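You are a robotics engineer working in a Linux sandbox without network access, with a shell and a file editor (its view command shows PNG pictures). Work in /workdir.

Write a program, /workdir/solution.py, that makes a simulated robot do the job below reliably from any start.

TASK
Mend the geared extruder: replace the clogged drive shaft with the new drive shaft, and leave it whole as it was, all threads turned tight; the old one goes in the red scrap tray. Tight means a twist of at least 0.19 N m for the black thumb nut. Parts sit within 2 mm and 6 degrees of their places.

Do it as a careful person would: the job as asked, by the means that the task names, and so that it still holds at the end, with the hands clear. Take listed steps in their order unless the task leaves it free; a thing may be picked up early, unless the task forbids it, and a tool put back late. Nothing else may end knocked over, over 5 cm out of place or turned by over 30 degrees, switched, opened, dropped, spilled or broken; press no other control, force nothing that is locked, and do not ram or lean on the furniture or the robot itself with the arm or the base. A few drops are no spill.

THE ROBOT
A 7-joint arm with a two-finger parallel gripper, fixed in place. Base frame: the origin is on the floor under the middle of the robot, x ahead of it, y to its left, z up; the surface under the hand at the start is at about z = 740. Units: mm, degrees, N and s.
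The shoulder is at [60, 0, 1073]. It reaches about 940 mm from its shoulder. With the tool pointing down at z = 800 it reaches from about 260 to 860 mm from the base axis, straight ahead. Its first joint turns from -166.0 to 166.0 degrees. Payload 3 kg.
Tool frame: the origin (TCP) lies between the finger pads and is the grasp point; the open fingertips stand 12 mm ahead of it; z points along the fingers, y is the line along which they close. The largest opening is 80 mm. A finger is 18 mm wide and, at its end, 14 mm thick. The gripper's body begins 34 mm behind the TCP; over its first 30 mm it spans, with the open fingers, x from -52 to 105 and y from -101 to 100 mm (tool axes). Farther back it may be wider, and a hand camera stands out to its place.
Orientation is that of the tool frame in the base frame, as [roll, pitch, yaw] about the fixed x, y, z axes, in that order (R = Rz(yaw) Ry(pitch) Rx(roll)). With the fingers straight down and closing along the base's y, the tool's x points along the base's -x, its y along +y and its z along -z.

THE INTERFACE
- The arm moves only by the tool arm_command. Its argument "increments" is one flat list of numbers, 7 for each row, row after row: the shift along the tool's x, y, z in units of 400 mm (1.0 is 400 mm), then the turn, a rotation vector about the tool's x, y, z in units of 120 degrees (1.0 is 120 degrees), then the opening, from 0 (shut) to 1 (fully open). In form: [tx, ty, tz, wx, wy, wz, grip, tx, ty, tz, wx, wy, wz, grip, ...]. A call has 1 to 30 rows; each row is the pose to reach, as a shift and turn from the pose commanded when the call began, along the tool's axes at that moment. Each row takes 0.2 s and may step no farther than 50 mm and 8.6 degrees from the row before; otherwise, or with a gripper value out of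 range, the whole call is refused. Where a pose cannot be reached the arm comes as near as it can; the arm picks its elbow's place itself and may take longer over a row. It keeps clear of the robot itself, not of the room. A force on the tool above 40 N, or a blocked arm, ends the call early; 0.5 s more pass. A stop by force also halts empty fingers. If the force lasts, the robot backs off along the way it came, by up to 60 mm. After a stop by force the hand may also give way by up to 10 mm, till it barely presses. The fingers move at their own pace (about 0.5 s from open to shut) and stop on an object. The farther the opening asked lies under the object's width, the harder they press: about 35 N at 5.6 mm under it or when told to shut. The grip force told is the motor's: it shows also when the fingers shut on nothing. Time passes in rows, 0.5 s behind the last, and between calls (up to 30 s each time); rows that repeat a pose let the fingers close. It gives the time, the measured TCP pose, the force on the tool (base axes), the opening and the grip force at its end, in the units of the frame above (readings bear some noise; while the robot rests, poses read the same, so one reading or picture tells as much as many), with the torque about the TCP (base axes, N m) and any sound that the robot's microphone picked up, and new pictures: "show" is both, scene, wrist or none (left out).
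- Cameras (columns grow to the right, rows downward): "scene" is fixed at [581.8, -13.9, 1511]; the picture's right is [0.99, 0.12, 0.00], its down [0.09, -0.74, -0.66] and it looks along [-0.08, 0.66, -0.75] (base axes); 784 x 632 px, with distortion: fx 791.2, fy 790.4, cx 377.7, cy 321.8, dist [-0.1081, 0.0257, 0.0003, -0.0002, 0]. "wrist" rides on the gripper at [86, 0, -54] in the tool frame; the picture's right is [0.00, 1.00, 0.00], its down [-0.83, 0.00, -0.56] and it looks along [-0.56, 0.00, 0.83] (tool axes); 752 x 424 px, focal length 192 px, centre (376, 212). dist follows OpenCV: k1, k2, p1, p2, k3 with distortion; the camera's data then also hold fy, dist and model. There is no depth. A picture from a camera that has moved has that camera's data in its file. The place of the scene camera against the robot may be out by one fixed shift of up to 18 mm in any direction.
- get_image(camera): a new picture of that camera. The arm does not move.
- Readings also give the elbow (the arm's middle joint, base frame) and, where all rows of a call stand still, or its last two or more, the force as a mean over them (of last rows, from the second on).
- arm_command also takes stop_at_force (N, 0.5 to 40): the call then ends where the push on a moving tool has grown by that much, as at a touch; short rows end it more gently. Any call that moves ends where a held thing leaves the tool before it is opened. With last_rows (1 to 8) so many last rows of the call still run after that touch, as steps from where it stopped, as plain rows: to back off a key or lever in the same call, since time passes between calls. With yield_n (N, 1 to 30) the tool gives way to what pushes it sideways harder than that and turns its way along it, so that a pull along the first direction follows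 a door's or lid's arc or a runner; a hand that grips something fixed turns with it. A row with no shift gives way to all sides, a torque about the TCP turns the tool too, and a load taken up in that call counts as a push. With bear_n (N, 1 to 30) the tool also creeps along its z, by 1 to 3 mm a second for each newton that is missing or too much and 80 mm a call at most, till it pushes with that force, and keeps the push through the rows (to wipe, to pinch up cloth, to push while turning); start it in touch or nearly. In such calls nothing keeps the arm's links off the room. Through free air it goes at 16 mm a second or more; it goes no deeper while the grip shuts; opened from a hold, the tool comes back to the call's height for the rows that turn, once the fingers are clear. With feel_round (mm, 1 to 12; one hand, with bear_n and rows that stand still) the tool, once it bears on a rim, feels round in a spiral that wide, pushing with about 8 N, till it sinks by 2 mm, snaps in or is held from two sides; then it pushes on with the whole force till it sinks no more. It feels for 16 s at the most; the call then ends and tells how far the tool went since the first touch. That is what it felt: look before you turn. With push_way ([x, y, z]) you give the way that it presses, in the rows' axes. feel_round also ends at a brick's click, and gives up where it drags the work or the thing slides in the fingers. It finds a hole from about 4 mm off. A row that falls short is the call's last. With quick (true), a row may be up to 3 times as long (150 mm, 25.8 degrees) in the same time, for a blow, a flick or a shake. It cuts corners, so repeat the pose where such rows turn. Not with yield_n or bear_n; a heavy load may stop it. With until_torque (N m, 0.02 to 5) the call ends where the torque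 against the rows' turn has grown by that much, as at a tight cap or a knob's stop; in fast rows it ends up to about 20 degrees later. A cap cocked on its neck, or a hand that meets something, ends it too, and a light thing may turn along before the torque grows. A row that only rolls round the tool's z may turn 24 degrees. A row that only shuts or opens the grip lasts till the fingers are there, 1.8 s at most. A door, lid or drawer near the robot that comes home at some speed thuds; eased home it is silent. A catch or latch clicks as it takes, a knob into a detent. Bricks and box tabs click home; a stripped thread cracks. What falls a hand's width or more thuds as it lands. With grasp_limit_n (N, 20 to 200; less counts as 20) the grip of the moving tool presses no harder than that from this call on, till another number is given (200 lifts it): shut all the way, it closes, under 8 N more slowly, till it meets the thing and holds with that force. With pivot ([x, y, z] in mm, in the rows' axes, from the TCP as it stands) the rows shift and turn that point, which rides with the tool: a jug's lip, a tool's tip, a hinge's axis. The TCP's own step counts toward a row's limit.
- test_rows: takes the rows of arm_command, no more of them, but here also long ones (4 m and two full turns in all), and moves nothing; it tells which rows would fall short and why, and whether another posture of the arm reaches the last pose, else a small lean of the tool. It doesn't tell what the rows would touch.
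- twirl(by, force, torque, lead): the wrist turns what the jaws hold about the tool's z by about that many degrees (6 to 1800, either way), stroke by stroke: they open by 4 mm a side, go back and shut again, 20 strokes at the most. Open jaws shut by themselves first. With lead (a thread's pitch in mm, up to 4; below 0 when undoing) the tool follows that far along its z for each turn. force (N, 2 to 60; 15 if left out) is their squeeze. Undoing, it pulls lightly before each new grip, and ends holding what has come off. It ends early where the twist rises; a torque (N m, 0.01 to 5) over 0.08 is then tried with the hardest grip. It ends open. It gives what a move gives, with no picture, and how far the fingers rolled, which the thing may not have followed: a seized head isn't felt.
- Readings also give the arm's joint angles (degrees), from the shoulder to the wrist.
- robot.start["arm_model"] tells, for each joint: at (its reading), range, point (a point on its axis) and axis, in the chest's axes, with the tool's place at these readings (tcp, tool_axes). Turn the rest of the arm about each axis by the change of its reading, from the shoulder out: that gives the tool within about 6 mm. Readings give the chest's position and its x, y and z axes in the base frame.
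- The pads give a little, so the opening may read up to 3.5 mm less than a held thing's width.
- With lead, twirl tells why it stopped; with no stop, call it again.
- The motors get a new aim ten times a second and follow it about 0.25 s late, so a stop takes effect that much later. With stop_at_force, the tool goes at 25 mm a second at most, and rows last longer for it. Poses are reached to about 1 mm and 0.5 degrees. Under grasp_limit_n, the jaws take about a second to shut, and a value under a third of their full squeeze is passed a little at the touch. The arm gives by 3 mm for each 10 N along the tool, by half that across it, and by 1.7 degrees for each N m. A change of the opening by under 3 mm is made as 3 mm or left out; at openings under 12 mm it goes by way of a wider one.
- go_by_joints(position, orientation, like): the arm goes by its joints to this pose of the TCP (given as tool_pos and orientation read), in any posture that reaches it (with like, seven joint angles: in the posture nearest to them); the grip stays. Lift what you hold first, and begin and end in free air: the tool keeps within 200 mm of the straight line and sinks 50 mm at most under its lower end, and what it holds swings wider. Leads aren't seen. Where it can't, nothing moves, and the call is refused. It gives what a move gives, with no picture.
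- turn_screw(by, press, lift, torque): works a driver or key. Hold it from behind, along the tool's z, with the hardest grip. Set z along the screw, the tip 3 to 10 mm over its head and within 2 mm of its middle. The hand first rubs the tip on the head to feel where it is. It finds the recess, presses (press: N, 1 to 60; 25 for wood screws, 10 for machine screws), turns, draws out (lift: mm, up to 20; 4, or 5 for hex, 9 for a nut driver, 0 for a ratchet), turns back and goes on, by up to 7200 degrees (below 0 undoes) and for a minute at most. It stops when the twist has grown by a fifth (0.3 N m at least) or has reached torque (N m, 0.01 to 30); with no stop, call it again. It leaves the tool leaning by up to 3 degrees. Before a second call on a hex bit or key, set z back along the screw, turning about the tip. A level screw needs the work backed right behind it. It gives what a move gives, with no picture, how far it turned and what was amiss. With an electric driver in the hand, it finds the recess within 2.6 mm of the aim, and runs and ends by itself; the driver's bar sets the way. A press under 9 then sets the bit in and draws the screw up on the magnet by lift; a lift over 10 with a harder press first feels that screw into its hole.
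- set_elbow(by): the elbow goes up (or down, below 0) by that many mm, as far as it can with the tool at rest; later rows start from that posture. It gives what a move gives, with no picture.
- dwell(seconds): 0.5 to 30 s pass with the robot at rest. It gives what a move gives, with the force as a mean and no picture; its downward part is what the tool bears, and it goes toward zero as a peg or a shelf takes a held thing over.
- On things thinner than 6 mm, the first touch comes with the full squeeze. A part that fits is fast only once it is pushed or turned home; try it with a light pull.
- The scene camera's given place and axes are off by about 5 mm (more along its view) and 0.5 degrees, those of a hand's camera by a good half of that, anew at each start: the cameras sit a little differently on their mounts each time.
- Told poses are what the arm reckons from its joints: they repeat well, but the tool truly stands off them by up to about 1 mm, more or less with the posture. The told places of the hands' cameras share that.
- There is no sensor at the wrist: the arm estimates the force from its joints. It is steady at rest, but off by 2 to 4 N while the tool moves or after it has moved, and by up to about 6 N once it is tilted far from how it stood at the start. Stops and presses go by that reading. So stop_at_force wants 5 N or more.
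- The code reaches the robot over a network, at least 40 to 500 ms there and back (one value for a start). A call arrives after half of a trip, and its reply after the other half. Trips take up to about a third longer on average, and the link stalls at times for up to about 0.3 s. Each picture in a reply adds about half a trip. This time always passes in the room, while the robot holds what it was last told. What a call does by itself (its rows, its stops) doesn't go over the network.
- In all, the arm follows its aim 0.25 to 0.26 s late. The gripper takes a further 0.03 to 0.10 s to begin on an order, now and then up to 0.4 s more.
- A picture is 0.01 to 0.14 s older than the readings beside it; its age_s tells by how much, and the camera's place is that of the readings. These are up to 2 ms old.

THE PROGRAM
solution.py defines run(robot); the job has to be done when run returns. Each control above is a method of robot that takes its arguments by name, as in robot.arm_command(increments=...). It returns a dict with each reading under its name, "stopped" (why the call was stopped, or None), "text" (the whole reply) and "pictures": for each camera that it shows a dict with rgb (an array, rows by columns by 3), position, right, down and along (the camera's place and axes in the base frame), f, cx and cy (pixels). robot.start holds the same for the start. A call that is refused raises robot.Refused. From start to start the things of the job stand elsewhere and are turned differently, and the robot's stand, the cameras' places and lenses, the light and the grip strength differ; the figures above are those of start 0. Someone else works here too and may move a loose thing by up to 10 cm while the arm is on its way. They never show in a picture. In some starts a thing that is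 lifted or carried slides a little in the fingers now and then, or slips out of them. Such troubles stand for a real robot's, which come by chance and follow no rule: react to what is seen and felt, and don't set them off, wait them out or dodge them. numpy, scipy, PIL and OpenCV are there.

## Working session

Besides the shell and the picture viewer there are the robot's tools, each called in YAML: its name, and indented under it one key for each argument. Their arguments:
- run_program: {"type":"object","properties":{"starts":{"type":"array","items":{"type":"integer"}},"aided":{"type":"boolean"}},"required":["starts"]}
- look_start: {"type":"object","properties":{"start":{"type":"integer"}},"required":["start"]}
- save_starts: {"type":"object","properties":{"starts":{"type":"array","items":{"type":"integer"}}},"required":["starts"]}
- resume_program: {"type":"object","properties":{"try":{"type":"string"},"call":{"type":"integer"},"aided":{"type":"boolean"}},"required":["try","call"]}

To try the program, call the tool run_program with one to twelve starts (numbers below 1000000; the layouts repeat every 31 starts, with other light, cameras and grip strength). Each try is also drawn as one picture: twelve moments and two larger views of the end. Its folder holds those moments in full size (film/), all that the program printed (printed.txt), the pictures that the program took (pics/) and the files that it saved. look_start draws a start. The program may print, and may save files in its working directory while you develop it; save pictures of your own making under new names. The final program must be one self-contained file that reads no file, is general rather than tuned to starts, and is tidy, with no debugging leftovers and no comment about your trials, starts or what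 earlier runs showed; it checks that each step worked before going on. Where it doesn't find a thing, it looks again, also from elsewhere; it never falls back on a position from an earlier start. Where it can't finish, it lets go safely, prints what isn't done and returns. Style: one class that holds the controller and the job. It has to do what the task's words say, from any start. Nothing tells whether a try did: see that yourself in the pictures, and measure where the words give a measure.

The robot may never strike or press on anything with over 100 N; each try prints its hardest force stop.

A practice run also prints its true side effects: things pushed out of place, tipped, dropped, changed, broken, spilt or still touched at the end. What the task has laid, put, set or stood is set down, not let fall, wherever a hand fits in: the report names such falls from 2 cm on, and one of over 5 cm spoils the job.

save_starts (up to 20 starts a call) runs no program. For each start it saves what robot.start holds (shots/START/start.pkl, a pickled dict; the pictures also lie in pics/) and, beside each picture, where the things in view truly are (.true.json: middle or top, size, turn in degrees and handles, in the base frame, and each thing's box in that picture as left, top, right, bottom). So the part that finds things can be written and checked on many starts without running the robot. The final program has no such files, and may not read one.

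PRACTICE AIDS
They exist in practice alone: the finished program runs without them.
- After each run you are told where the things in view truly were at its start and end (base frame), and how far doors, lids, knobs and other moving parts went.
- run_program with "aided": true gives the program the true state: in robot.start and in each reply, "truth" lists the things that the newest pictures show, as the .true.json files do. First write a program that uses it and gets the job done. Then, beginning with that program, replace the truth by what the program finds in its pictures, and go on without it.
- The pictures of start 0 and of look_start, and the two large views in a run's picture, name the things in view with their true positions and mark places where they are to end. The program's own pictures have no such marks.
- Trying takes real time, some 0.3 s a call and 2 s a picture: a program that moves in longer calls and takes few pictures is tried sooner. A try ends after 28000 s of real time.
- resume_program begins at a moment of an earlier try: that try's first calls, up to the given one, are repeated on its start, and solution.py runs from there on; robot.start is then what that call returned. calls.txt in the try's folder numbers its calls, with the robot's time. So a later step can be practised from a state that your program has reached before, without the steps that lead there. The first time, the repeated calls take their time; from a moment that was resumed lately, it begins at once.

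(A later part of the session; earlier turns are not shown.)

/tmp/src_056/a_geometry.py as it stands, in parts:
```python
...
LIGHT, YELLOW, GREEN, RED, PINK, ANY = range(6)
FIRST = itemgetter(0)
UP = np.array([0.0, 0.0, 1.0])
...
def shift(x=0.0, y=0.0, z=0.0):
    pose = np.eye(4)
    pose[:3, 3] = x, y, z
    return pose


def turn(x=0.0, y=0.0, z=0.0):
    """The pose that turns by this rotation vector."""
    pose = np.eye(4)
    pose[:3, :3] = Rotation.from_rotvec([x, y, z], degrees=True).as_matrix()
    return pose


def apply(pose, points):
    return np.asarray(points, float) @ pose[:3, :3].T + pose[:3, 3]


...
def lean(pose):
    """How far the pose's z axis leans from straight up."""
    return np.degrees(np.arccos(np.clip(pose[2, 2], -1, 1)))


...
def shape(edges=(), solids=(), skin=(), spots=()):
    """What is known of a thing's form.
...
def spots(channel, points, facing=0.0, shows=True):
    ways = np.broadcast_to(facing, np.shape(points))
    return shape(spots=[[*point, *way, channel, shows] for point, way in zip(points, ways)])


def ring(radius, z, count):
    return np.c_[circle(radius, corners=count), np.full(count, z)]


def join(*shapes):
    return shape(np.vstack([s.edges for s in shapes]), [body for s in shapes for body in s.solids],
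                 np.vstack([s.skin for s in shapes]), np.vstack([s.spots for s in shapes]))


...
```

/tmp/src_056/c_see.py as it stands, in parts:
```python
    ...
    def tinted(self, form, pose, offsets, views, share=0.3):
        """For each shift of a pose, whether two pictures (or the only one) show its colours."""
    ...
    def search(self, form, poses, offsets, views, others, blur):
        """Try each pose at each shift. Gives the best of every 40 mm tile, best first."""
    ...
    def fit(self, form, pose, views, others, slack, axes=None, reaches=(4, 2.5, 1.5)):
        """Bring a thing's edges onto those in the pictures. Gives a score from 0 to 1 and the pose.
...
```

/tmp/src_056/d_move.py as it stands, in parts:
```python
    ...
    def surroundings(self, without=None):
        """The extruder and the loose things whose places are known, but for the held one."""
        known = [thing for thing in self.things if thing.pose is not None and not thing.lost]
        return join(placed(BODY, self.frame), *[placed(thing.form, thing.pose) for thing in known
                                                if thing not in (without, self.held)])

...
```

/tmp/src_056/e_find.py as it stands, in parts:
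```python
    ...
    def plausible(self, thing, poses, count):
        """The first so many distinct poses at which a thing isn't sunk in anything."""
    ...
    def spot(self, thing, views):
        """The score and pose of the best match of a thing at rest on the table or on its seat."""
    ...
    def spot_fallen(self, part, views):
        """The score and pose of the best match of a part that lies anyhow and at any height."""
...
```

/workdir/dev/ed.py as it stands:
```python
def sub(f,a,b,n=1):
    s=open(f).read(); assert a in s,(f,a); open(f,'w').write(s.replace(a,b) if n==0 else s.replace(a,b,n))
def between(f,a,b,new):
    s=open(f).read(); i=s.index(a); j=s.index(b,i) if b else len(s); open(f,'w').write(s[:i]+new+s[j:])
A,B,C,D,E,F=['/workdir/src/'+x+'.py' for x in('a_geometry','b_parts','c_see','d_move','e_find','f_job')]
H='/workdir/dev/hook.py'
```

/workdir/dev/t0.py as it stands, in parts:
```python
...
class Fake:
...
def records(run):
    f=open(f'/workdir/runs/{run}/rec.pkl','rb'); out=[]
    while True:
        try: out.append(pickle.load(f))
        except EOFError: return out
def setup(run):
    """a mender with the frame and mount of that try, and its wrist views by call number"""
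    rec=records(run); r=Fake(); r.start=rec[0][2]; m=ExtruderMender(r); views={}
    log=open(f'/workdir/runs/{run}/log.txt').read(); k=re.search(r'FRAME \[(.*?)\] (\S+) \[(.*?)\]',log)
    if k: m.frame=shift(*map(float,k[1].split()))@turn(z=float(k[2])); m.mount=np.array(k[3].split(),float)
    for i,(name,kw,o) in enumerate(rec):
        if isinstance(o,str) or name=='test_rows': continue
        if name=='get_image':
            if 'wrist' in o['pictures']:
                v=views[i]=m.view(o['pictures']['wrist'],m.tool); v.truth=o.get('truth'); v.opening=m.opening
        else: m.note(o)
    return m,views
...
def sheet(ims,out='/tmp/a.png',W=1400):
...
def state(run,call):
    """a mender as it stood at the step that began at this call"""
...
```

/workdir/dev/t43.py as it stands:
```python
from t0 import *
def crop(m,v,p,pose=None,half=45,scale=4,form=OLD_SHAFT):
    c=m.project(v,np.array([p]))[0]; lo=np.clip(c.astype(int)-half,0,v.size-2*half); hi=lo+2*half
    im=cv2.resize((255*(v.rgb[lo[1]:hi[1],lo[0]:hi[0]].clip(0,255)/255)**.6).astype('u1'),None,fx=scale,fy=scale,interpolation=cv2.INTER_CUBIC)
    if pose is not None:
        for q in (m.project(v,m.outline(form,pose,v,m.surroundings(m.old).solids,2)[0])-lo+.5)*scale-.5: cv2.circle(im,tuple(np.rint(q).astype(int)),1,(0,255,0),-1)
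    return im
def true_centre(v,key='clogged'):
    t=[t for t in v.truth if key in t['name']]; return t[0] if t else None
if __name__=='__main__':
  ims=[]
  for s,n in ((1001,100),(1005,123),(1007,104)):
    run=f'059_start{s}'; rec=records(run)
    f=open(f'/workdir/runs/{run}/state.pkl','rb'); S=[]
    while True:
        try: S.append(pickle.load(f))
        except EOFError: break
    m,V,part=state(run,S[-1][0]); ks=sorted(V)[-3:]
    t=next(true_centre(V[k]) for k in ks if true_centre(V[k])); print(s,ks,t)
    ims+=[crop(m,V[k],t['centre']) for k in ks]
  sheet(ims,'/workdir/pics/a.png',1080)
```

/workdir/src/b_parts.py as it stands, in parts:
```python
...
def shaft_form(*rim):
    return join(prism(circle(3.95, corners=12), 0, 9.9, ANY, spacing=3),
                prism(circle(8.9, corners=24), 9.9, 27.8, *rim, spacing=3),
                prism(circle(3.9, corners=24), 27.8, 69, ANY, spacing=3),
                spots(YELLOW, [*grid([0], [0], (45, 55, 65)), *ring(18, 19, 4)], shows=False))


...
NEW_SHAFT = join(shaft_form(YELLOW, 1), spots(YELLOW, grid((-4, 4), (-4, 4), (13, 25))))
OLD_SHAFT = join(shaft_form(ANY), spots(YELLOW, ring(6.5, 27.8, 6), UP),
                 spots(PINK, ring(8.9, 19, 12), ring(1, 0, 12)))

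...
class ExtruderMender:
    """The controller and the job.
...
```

```bash
cd /workdir; cat > dev/lq <<'E'
#!/usr/bin/env python3
# lq run [first call] [lines] : very short log
import sys,re
a=sys.argv; first=int(a[2]) if len(a)>2 else 0; n=int(a[3]) if len(a)>3 else 99; out=[]
for l in open(f'/workdir/runs/{a[1]}/log.txt'):
    k=re.match(r'(\d+) t\d+ +(.*)',l)
    if not k or int(k[1])<first: continue
    t=k[2]
    if re.match(r'STEP|test_rows every|SPOT clog.*xxx|release>',t) or (t.startswith('move>') and not re.search('stopped|TOUCH|reach',t)): continue
    t=re.sub(r'\[(\d\.\d+, )*\d\.\d+\]',lambda k:str(max(eval(k[0]))),t,1) if t[0].isupper() else t
    t=re.sub(r' arm_c| q7 \S+| F \[.*?\]|clogged drive |Mishap: | true yaw \S+| yaw \S+','',t); t=re.sub(r' +',' ',t).replace('lower>follow','low').replace('pick>set_jaws','shut')
    out.append(k[1]+' '+t[:105])
print('\n'.join(out[:n]))
E
chmod +x dev/lq; dev/lq 061_start1018 | grep -v "SPOT shaft"; echo; dev/lq 062_start1001 | grep -v "SPOT shaft"
```

```text
3 CONFIRM shaft 0.11 [ 1.4 -9.3 35.7] lean 90.8 err [-53.5 -8.1 5.1] tilt 125
3 SAY the shaft isn't where it was last seen.
10 SPOT_FALLEN shaft 0.35 [26.3 25.7 24.1] lean 38.7 err [-14. -20.9 20.9] tilt 125
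14 CONFIRM shaft 0.24 [26.7 22.4 23.7] lean 38.6 err [-14.6 -23.8 20.6] tilt 125
16 low [ 16.4 -10.8 67.3] op 22.0 
17 shut [ 16.4 -10.8 67.3] op 0.0 
19 SAY the fingers didn't close on the shaft.
26 SPOT_FALLEN shaft 0.52 [33.9 25.4 24.5] lean 40.1 err [-16.5 -15.5 20.8] tilt 125
30 CONFIRM shaft 0.41 [33.1 22.1 24.9] lean 41.1 err [-15.9 -20.8 20.8] tilt 125
32 low [ 4.1 -3.9 71.6] op 22.0 
33 shut [ 4.1 -3.9 71.6] op 0.0 
35 SAY the fingers didn't close on the shaft.
42 SPOT_FALLEN shaft 0.54 [22. 23.5 22.9] lean 31.3 err [-12.5 -20.4 22.3] tilt 125
46 CONFIRM shaft 0.21 [17.2 21. 22.7] lean 31.0 err [-17.6 -22.7 22.2] tilt 125
48 low [16.5 -7.3 70.4] op 22.0 
49 shut [16.5 -7.4 70.4] op 0.0 
51 SAY the fingers didn't close on the shaft.
58 SPOT_FALLEN shaft 0.3 [34.3 24.6 25. ] lean 40.9 err [-17. -15.7 21. ] tilt 125
62 CONFIRM shaft 0.21 [25.1 20.8 24.8] lean 40.8 err [-25.9 -19.9 20.8] tilt 125
64 low [-5.4 -4.3 70.2] op 22.0 
65 shut [-5.4 -4.3 70.2] op 0.0 
67 SAY the fingers didn't close on the shaft.
74 SPOT_FALLEN shaft 0.33 [34.2 25.5 24.5] lean 40.8 err [-16.6 -15.3 20.5] tilt 125
78 CONFIRM shaft 0.26 [34.2 20.6 24.3] lean 40.2 err [-16.1 -20.5 20.6] tilt 125
80 low [ 4.7 -5.2 70.4] op 22.0 
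81 shut [ 4.7 -5.2 70.5] op 0.0 
83 SAY the fingers didn't close on the shaft.
90 SPOT_FALLEN shaft 0.56 [34.5 24.2 23.2] lean 38.6 err [-15.7 -15.8 20.1] tilt 125
94 CONFIRM shaft 0.38 [33.6 26.1 23.2] lean 38.7 err [-15.4 -15.2 20.1] tilt 125
96 low [ 7.5 3.6 66.6] op 22.0 
97 shut [ 7.6 3.6 66.6] op 0.0 
99 SAY the fingers didn't close on the shaft.
106 SPOT_FALLEN shaft 0.53 [28.8 25. 22.1] lean 30.5 err [-14.7 -15.7 21.7] tilt 125
110 CONFIRM shaft 0.24 [28.2 20.8 22.2] lean 30.9 err [-14.6 -20.5 21.7] tilt 125
112 low [13. -2.4 70.1] op 22.0 
113 shut [13. -2.5 70.1] op 0.0 
115 SAY the fingers didn't close on the shaft.
115 SAY FAILED too many mishaps with the shaft
116 SAY t 1113.5 calls 116 cpu 142

3 CONFIRM shaft 0.49 [ -8.4 -10. 34.7] lean 90.9 err [-1. 1.7 -0.2] tilt 89
5 low [ 9.7 -1.8 53.9] op 34.3 TOUCH 
7 SAY the fingers met something over the shaft.
14 SPOT_FALLEN shaft 0.46 [ -8.3 -10.4 35.4] lean 91.6 err [-1. 1.3 0. ] tilt 89
17 CONFIRM shaft 0.58 [ -7.9 -10.7 35.2] lean 91.3 err [-0.6 1. -0. ] tilt 89
19 low [ 7. 1.8 50.7] op 34.7 
20 shut [ 6.8 1.7 51.4] op 17.2 
24 CONFIRM scrap tray 0.42 [202.4 14.3 0. ] lean 0.0 err [-5. 0.1 13.6] tilt 0
26 GRIP shaft 0.21 moved [0. 0. 0.] [ 0. -0. 0.] err [-1.9 -0.3 1. ] tilt 90
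28 low [202.4 2.3 29.2] op 17.2 TOUCH 
37 SAY RECOVERED, mishaps 1
38 SAY t 718.9 calls 38 cpu 49/workdir/dev/lq:10: DeprecationWarning: 'count' is passed as positional argument
  t=re.sub(r'\[(\d\.\d+, )*\d\.\d+\]',lambda k:str(max(eval(k[0]))),t,1) if t[0].isupper() else t
/workdir/dev/lq:10: DeprecationWarning: 'count' is passed as positional argument
  t=re.sub(r'\[(\d\.\d+, )*\d\.\d+\]',lambda k:str(max(eval(k[0]))),t,1) if t[0].isupper() else t
```

```bash
cd /workdir/dev; sed -i 's/,t,1) if t/,t,count=1) if t/' lq; python3 - <<'E'
from ed import *
sub('t0.py',"rec=records(run); r=Fake(); r.start=rec[0][2]; m=ExtruderMender(r); views={}","rec=records(run); r=Fake(); r.start={'arm_model':{'point':[[60.3,0,0]]},**rec[0][2]}; m=ExtruderMender(r); views={}")
E
cat > t45.py <<'E'
from t43 import *
m,V,part=state('061_start1018',26); m0,_=setup('060_start1018'); m.mount=m0.mount
ks=[k for k in sorted(V) if 20<k<=26]; t=next(true_centre(V[k]) for k in ks if true_centre(V[k])); print(ks,t)
sheet([crop(m,V[k],t['centre'],p,half=55,scale=3) for p in (None,part.pose) for k in ks],'/workdir/pics/a.png',990)
E
python3 t45.py
```

```text
[22, 24, 26] {'name': 'clogged drive shaft', 'centre': [34.0, 766.0, 770.0], 'size': [18.0, 18.0, 69.0], 'yaw': -59.0, 'tilt': 125, 'foot_top_z': [740.0, 800.0]}
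```

View /workdir/pics/a.png

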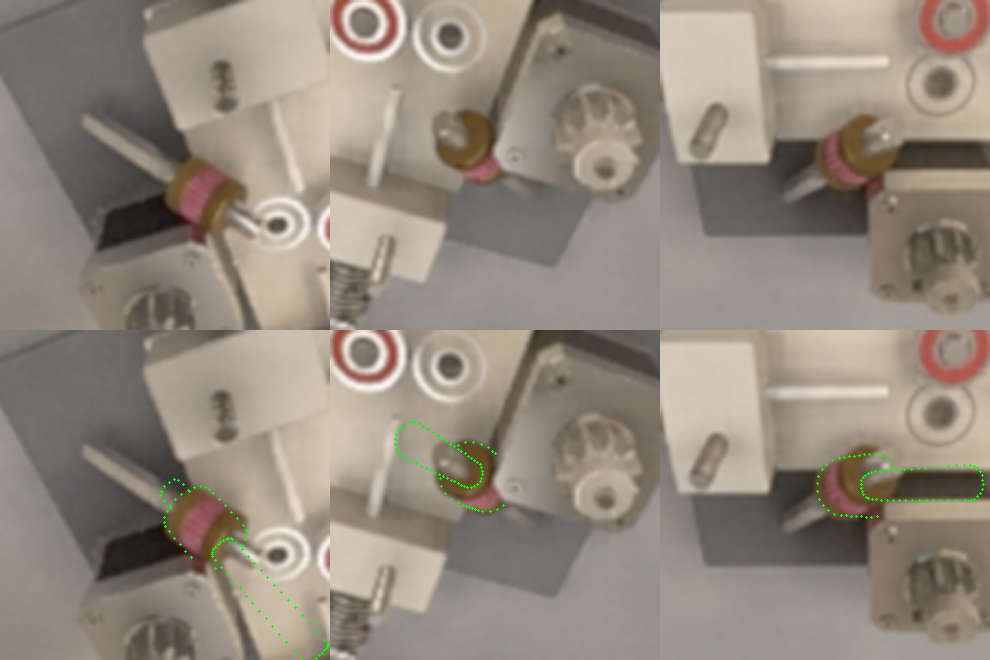

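```bash
cd /workdir/dev; cat > t46.py <<'E'
from t43 import *
m,V,part=state('061_start1018',26); m0,_=setup('060_start1018'); m.mount=m0.mount
views=[V[k] for k in (22,24,26)]; c=np.array([34,766,770.])
others=m.surroundings(part).solids
def rel(p): L=inv(m.frame)@p; return f'tip {L[:3,3].round()} ax {L[:3,2].round(2)}'
best=max((m.fit(OLD_SHAFT,shift(*c)@turn(z=h)@turn(y=125)@shift(z=-34.5),views,others,(4,4,4,8,8,8),reaches=(6,4,2.5,1.5)) for h in (30,45,60)),key=FIRST)
T=best[1]; print(best[0],rel(T),'plausible',len(m.plausible(part,[T],1)),'tinted',[m.tinted(OLD_SHAFT,T,np.zeros((1,3)),[v])[0] for v in views])
S=m.search
def spy(*a):
    f=S(*a); d=[norm(apply(p-T,[(0,0,0),(0,0,69)]),axis=1).max() for p in f]; print(len(f),'near truth at ranks',[(i,round(x)) for i,x in enumerate(d) if x<12][:5]); return f
m.search=spy; t=time.time(); r=m.spot_fallen(part,views); print(r[0],rel(r[1]),time.time()-t)
E
python3 t46.py
```

```text
0.5385779269957796 tip [16.  5. 49.] ax [ 0.49  0.63 -0.6 ] plausible 1 tinted [np.True_, np.False_, np.False_]
1146 near truth at ranks [(7, 10), (111, 8)]
0.6509332708023929 tip [34. 25. 25.] ax [-0.48 -0.43  0.77] 7.311662673950195
```

```bash
cd /workdir/dev; python3 - <<'E'
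from ed import *
sub(B,'''OLD_SHAFT = join(shaft_form(ANY), spots(YELLOW, ring(6.5, 27.8, 6), UP),
                 spots(PINK, ring(8.9, 19, 12), ring(1, 0, 12)))''','''OLD_SHAFT = join(shaft_form(ANY), spots(PINK, ring(8.9, 19, 12), ring(1, 0, 12)),
                 *[spots(YELLOW, ring(6.5, z, 6), way) for z, way in ((27.8, UP), (9.9, -UP))])''')
E
python3 t46.py
cat > t47.py <<'E'
# re-run seek's vision on every recorded survey of the fallen old shaft; compare with the truth
from t43 import *
from multiprocessing import Pool
def cases(run):
    L=open(f'/workdir/runs/{run}/log.txt').read().splitlines(); out=[]; drop=False
    for l in L:
        if ' DROP ' in l: drop=True
        if drop and 'SPOT clogged' in l: out.append((run,int(l.split()[0]))); drop=False
    return out
def one(a):
    run,n=a; m,V,_=state(run,n-8); part=m.old; part.lost=True; m.held=None
    views=[V[k] for k in sorted(V) if k<=n][-3:]; t=next((true_centre(v) for v in views if true_centre(v)),None)
    s,p=m.spot(part,views)
    if s<.8:
        s2,p2=m.spot_fallen(part,views)
        if s2>s+.05: s,p=s2,p2
    if t is None or p is None: return f'{run} {n} none {s:.2f}'
    return f"{run[4:]} {n} s {s:.2f} err {norm(apply(p,[0,0,34.5])-t['centre']):.0f} lean {lean(p):.0f}/{t['tilt']} at {apply(inv(m.frame),t['centre']).round()}"
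if __name__=='__main__':
    C=[c for r in sys.argv[1:] for d in sorted(glob.glob(f'/workdir/runs/{r}_start*')) for c in cases(d.split('/')[-1])]
    with Pool(2) as p: print('\n'.join(p.map(one,C)))
E
time OMP_NUM_THREADS=1 python3 t47.py 059 060
```

```text
0.5385779269957796 tip [16.  5. 49.] ax [ 0.49  0.63 -0.6 ] plausible 1 tinted [np.True_, np.True_, np.True_]
1503 near truth at ranks [(0, 6), (4, 12), (5, 12), (10, 9), (50, 8)]
1.1645280527609352 tip [16.  5. 49.] ax [ 0.48  0.63 -0.61] 8.532248258590698
start1001 100 s 0.72 err 3 lean 92/90 at [41. 60. 16.]
start1002 105 s 1.31 err 2 lean 91/90 at [  99. -119.   19.]
start1004 111 s 1.06 err 1 lean 0/0 at [-1. -0. 50.]
start1004 128 s 1.09 err 1 lean 92/90 at [-29.  18.  35.]
start1005 117 s 0.58 err 127 lean 12/90 at [125. 179.   9.]
start1007 98 s 0.61 err 284 lean 80/90 at [-32.  55.  17.]
start1018 160 s 0.93 err 1 lean 71/69 at [-32.  -1.  43.]
start1001 100 s 1.00 err 2 lean 92/90 at [156.  77.   8.]
start1001 152 s 1.08 err 1 lean 90/89 at [19. 10. 34.]
start1002 106 s 0.82 err 210 lean 90/67 at [ 38. -20.  44.]
start1002 222 s 0.89 err 241 lean 89/0 at [ 63. -14.  81.]
start1002 255 s 0.99 err 1 lean 82/80 at [  30. -115.   13.]
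start1002 287 s 1.07 err 2 lean 0/0 at [29.  4. 61.]
start1004 112 s 1.16 err 1 lean 0/0 at [-1. -0. 50.]
start1004 129 s 0.92 err 1 lean 76/74 at [18. -7. 40.]
start1004 162 s 0.82 err 2 lean 91/90 at [-11. -12.  35.]
start1005 118 s 0.63 err 107 lean 7/90 at [47. 53. 17.]
start1005 168 s 0.60 err 124 lean 7/90 at [121. 180.   9.]
start1007 98 s 0.53 err 19 lean 38/90 at [-40.  51.  17.]
start1007 143 s 1.13 err 1 lean 0/0 at [ 0. -1. 50.]
start1007 160 s 1.01 err 1 lean 92/90 at [-7.  9. 35.]
start1018 116 s 0.99 err 1 lean 92/90 at [-43.  22.  35.]
start1018 198 s 0.98 err 1 lean 91/89 at [-19.  18.  35.]
real	5m6.850s
user	8m59.760s
sys	0m17.783s
```

```bash
cd /workdir/dev; cat > t48.py <<'E'
from t43 import *
ims=[]
for run,n in (('060_start1002',106),('060_start1002',222),('060_start1005',168),('059_start1007',98)):
    m,V,_=state(run,n-8); part=m.old; part.lost=True; m.held=None
    ks=[k for k in sorted(V) if k<=n][-3:]; views=[V[k] for k in ks]
    s,p=m.spot(part,views); L=inv(m.frame)@p
    old=shape(OLD_SHAFT.edges,OLD_SHAFT.solids,OLD_SHAFT.skin,OLD_SHAFT.spots[:-6])
    print(run,n,ks,round(s,2),L[:3,3].round(),L[:3,2].round(2),[int(m.tinted(OLD_SHAFT,p,np.zeros((1,3)),[v])[0]) for v in views],'before',[int(m.tinted(old,p,np.zeros((1,3)),[v])[0]) for v in views],'new lost',m.new.lost)
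    ims+=[crop(m,v,apply(p,[0,0,30]),p,half=40,scale=3) for v in views]
sheet(ims,'/workdir/pics/a.png',1440)
E
python3 t48.py
```

```text
060_start1002 106 [102, 104, 106] 0.82 [-113. -104.   13.] [-0.93 -0.36 -0.01] [1, 0, 1] before [0, 0, 0] new lost False
060_start1002 222 [218, 220, 222] 0.89 [-113. -104.   13.] [-0.93 -0.37  0.01] [1, 0, 1] before [0, 0, 0] new lost False
060_start1005 168 [164, 166, 168] 0.55 [  8. 156.  15.] [-0.36  0.92 -0.13] [1, 1, 1] before [0, 0, 0] new lost False
059_start1007 98 [94, 96, 98] 0.61 [283.  94.   3.] [-0.97 -0.17  0.17] [0, 1, 1] before [0, 1, 1] new lost False
```

View /workdir/pics/a.png

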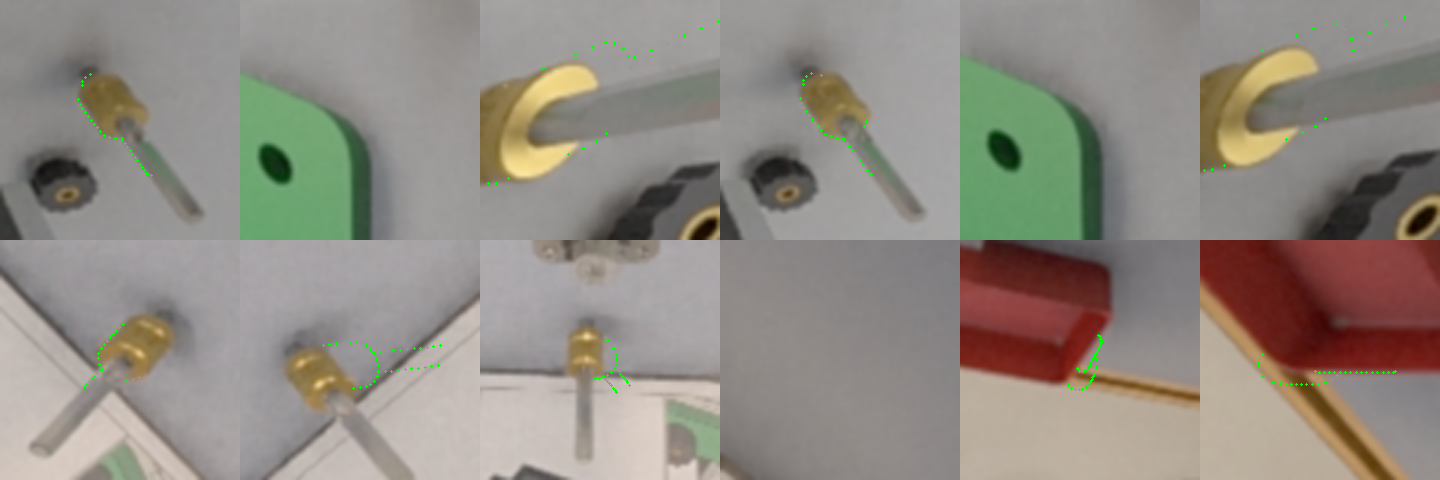

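```bash
cd /workdir; ls; wc -l src/*.py; diff -r /tmp/src_056 src; cat build.sh; cat dev/t48.py
```

```text
__pycache__
build.sh
dev
mont.py
pics
runs
shots
solution.py
src
start0
tab.py
  198 src/a_geometry.py
  194 src/b_parts.py
  176 src/c_see.py
  202 src/d_move.py
  242 src/e_find.py
  347 src/f_job.py
 1359 total
diff -r /tmp/src_056/b_parts.py src/b_parts.py
42,43c42,43
< OLD_SHAFT = join(shaft_form(ANY), spots(YELLOW, ring(6.5, 27.8, 6), UP),
<                  spots(PINK, ring(8.9, 19, 12), ring(1, 0, 12)))
---
> OLD_SHAFT = join(shaft_form(ANY), spots(PINK, ring(8.9, 19, 12), ring(1, 0, 12)),
>                  *[spots(YELLOW, ring(6.5, z, 6), way) for z, way in ((27.8, UP), (9.9, -UP))])
52c52
< # Base plate, block, idler, motor, pinion, hot end, and the two pillars with their studs.
---
> # Base plate, block, idler, motor, pinion, hot end, inlet, guide tubes, pillars and studs.
55c55
<     prism(box(-76, 76, -34, 16), 7, 25),
---
>     prism(box(-76, 76, -34, 18), 7, 25),
57c57
<     prism(box(-21, 21, 19, 61), 7, 55),
---
>     prism(box(-21, 21, 19, 61, 6), 7, 55),
60a61
>     *[prism(box(x, x + 33, -12, -8), 33, 37) for x in (-50, 17)],
158a160,163
>     # In a tight spot, a lying shaft is pinched by the top of its hob, from end to end.
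>     pinches = [(cost + abs(skew) + 2 * abs(x), pose @ turn(z=90 + way + skew) @ shift(x), 21)
>                for cost, pose, _ in grips(21, 0, (19,), (0, 15, -15), (90,), (15.5,), 60)
>                for way, skew, x in product((0, 180), range(-45, 46, 15), (0, 5, -5))]
164c169,170
<                  + grips(18, 0, (19,), around, (*across, *np.negative(across)), (0, 4, 8), 70))
---
>                  + grips(18, 0, (19,), around, (*across, *np.negative(across)), (0, 4, 8), 70)
>                  + pinches)
diff -r /tmp/src_056/f_job.py src/f_job.py
75c75
<         if abs(self.opening - self.width + 1) > 2.5:
---
>         if abs(self.opening - self.width + 1) > 3.2:
98a99,102
>     def holds_ends(self):
>         """Whether the fingers close along the held part's axis."""
>         return abs(self.grip[2, 1]) > 0.5
> 
105c109
<         tilt = bearing([-self.grip[2, 2], self.grip[2, 0]])
---
>         tilt = 90 if self.holds_ends() else bearing([-self.grip[2, 2], self.grip[2, 0]])
137c141
<         square = turn(z=90 - bearing(self.grip[:2, 1]))
---
>         square = turn(z=90 - bearing(self.grip[:2, 0 if self.holds_ends() else 1]))
#!/bin/bash
# build.sh            -> the final file;  build.sh dev [experiment.py] -> with the logging hook
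cd /workdir; cat src/[a-f]_*.py > solution.py
if [ "$1" = dev ]; then cat dev/hook.py >> solution.py; [ -n "$2" ] && cat "$2" >> solution.py; fi
python3 -m py_compile solution.py && wc -l solution.py
from t43 import *
ims=[]
for run,n in (('060_start1002',106),('060_start1002',222),('060_start1005',168),('059_start1007',98)):
    m,V,_=state(run,n-8); part=m.old; part.lost=True; m.held=None
    ks=[k for k in sorted(V) if k<=n][-3:]; views=[V[k] for k in ks]
    s,p=m.spot(part,views); L=inv(m.frame)@p
    old=shape(OLD_SHAFT.edges,OLD_SHAFT.solids,OLD_SHAFT.skin,OLD_SHAFT.spots[:-6])
    print(run,n,ks,round(s,2),L[:3,3].round(),L[:3,2].round(2),[int(m.tinted(OLD_SHAFT,p,np.zeros((1,3)),[v])[0]) for v in views],'before',[int(m.tinted(old,p,np.zeros((1,3)),[v])[0]) for v in views],'new lost',m.new.lost)
    ims+=[crop(m,v,apply(p,[0,0,30]),p,half=40,scale=3) for v in views]
sheet(ims,'/workdir/pics/a.png',1440)
```

```bash
cd /workdir; cat dev/t46.py; cat dev/t47.py; cat dev/t0.py
```

```text
from t43 import *
m,V,part=state('061_start1018',26); m0,_=setup('060_start1018'); m.mount=m0.mount
views=[V[k] for k in (22,24,26)]; c=np.array([34,766,770.])
others=m.surroundings(part).solids
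def rel(p): L=inv(m.frame)@p; return f'tip {L[:3,3].round()} ax {L[:3,2].round(2)}'
best=max((m.fit(OLD_SHAFT,shift(*c)@turn(z=h)@turn(y=125)@shift(z=-34.5),views,others,(4,4,4,8,8,8),reaches=(6,4,2.5,1.5)) for h in (30,45,60)),key=FIRST)
T=best[1]; print(best[0],rel(T),'plausible',len(m.plausible(part,[T],1)),'tinted',[m.tinted(OLD_SHAFT,T,np.zeros((1,3)),[v])[0] for v in views])
S=m.search
def spy(*a):
    f=S(*a); d=[norm(apply(p-T,[(0,0,0),(0,0,69)]),axis=1).max() for p in f]; print(len(f),'near truth at ranks',[(i,round(x)) for i,x in enumerate(d) if x<12][:5]); return f
m.search=spy; t=time.time(); r=m.spot_fallen(part,views); print(r[0],rel(r[1]),time.time()-t)
# re-run seek's vision on every recorded survey of the fallen old shaft; compare with the truth
from t43 import *
from multiprocessing import Pool
def cases(run):
    L=open(f'/workdir/runs/{run}/log.txt').read().splitlines(); out=[]; drop=False
    for l in L:
        if ' DROP ' in l: drop=True
        if drop and 'SPOT clogged' in l: out.append((run,int(l.split()[0]))); drop=False
    return out
def one(a):
    run,n=a; m,V,_=state(run,n-8); part=m.old; part.lost=True; m.held=None
    views=[V[k] for k in sorted(V) if k<=n][-3:]; t=next((true_centre(v) for v in views if true_centre(v)),None)
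    s,p=m.spot(part,views)
    if s<.8:
        s2,p2=m.spot_fallen(part,views)
        if s2>s+.05: s,p=s2,p2
    if t is None or p is None: return f'{run} {n} none {s:.2f}'
    return f"{run[4:]} {n} s {s:.2f} err {norm(apply(p,[0,0,34.5])-t['centre']):.0f} lean {lean(p):.0f}/{t['tilt']} at {apply(inv(m.frame),t['centre']).round()}"
if __name__=='__main__':
    C=[c for r in sys.argv[1:] for d in sorted(glob.glob(f'/workdir/runs/{r}_start*')) for c in cases(d.split('/')[-1])]
    with Pool(2) as p: print('\n'.join(p.map(one,C)))
import pickle,json,glob,time,sys,re
exec(''.join(open(f).read() for f in sorted(glob.glob('/workdir/src/[a-f]_*.py'))))
np.set_printoptions(suppress=True,precision=2,linewidth=170)
class Fake:
    class Refused(Exception): pass
def records(run):
    f=open(f'/workdir/runs/{run}/rec.pkl','rb'); out=[]
    while True:
        try: out.append(pickle.load(f))
        except EOFError: return out
def setup(run):
    """a mender with the frame and mount of that try, and its wrist views by call number"""
    rec=records(run); r=Fake(); r.start={'arm_model':{'point':[[60.3,0,0]]},**rec[0][2]}; m=ExtruderMender(r); views={}
    log=open(f'/workdir/runs/{run}/log.txt').read(); k=re.search(r'FRAME \[(.*?)\] (\S+) \[(.*?)\]',log)
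    if k: m.frame=shift(*map(float,k[1].split()))@turn(z=float(k[2])); m.mount=np.array(k[3].split(),float)
    for i,(name,kw,o) in enumerate(rec):
        if isinstance(o,str) or name=='test_rows': continue
        if name=='get_image':
            if 'wrist' in o['pictures']:
                v=views[i]=m.view(o['pictures']['wrist'],m.tool); v.truth=o.get('truth'); v.opening=m.opening
        else: m.note(o)
    return m,views
def truth(m,v,key):
    return [(apply(inv(m.frame),t.get('centre',t.get('top'))).round(1),round(wrap(t['yaw']-bearing(m.frame[:2,0]))),t.get('tilt')) for t in v.truth if key in t['name']]
def draw(s,items,view,scale=4,pad=15,others=(),dots=True):
    pts=[(s.project(view,s.outline(t,T,view,others,2)[0])) for t,T in items]; A=np.vstack(pts)
    if not len(A): return np.zeros((9,9,3),'u1')
    lo=np.maximum(A.min(0).astype(int)-pad,0); hi=np.minimum(A.max(0).astype(int)+pad,view.rgb.shape[1::-1])
    im=cv2.resize((255*(view.rgb[lo[1]:hi[1],lo[0]:hi[0]].clip(0,255)/255)**.6).astype('u1'),None,fx=scale,fy=scale,interpolation=cv2.INTER_CUBIC)
    if dots:
      for p in (A-lo+.5)*scale-.5: cv2.circle(im,tuple(np.rint(p).astype(int)),1,(255,0,255),-1)
    return im
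def sheet(ims,out='/tmp/a.png',W=1400):
    rows=[];row=[];w=0
    for im in ims:
        im=im[:,:W]
        if w+im.shape[1]>W and row: rows.append(row);row=[];w=0
        row.append(im);w+=im.shape[1]
    rows.append(row); R=[]
    for row in rows:
        h=max(i.shape[0] for i in row); r=np.hstack([cv2.copyMakeBorder(i,0,h-i.shape[0],0,0,0) for i in row]); R.append(cv2.copyMakeBorder(r,0,0,0,W-r.shape[1],0))
    cv2.imwrite(out,np.vstack(R)[...,::-1])
def state(run,call):
    """a mender as it stood at the step that began at this call"""
    m,V=setup(run); f=open(f'/workdir/runs/{run}/state.pkl','rb')
    while True:
        n,name,m.frame,m.grip,m.width,held,things=pickle.load(f)
        if n>=call: break
    for t,(t.pose,t.lost,t.home) in zip(m.things,things): pass
    by={t.name:t for t in m.things}; m.held=by.get(held)
    o=[o for k,_,o in records(run)[:n+1] if k not in('get_image','test_rows') and not isinstance(o,str)][-1]; h=m.held; m.held=None; m.note(o); m.held=h; m.aim=m.tool
    return m,V,by[name]
```

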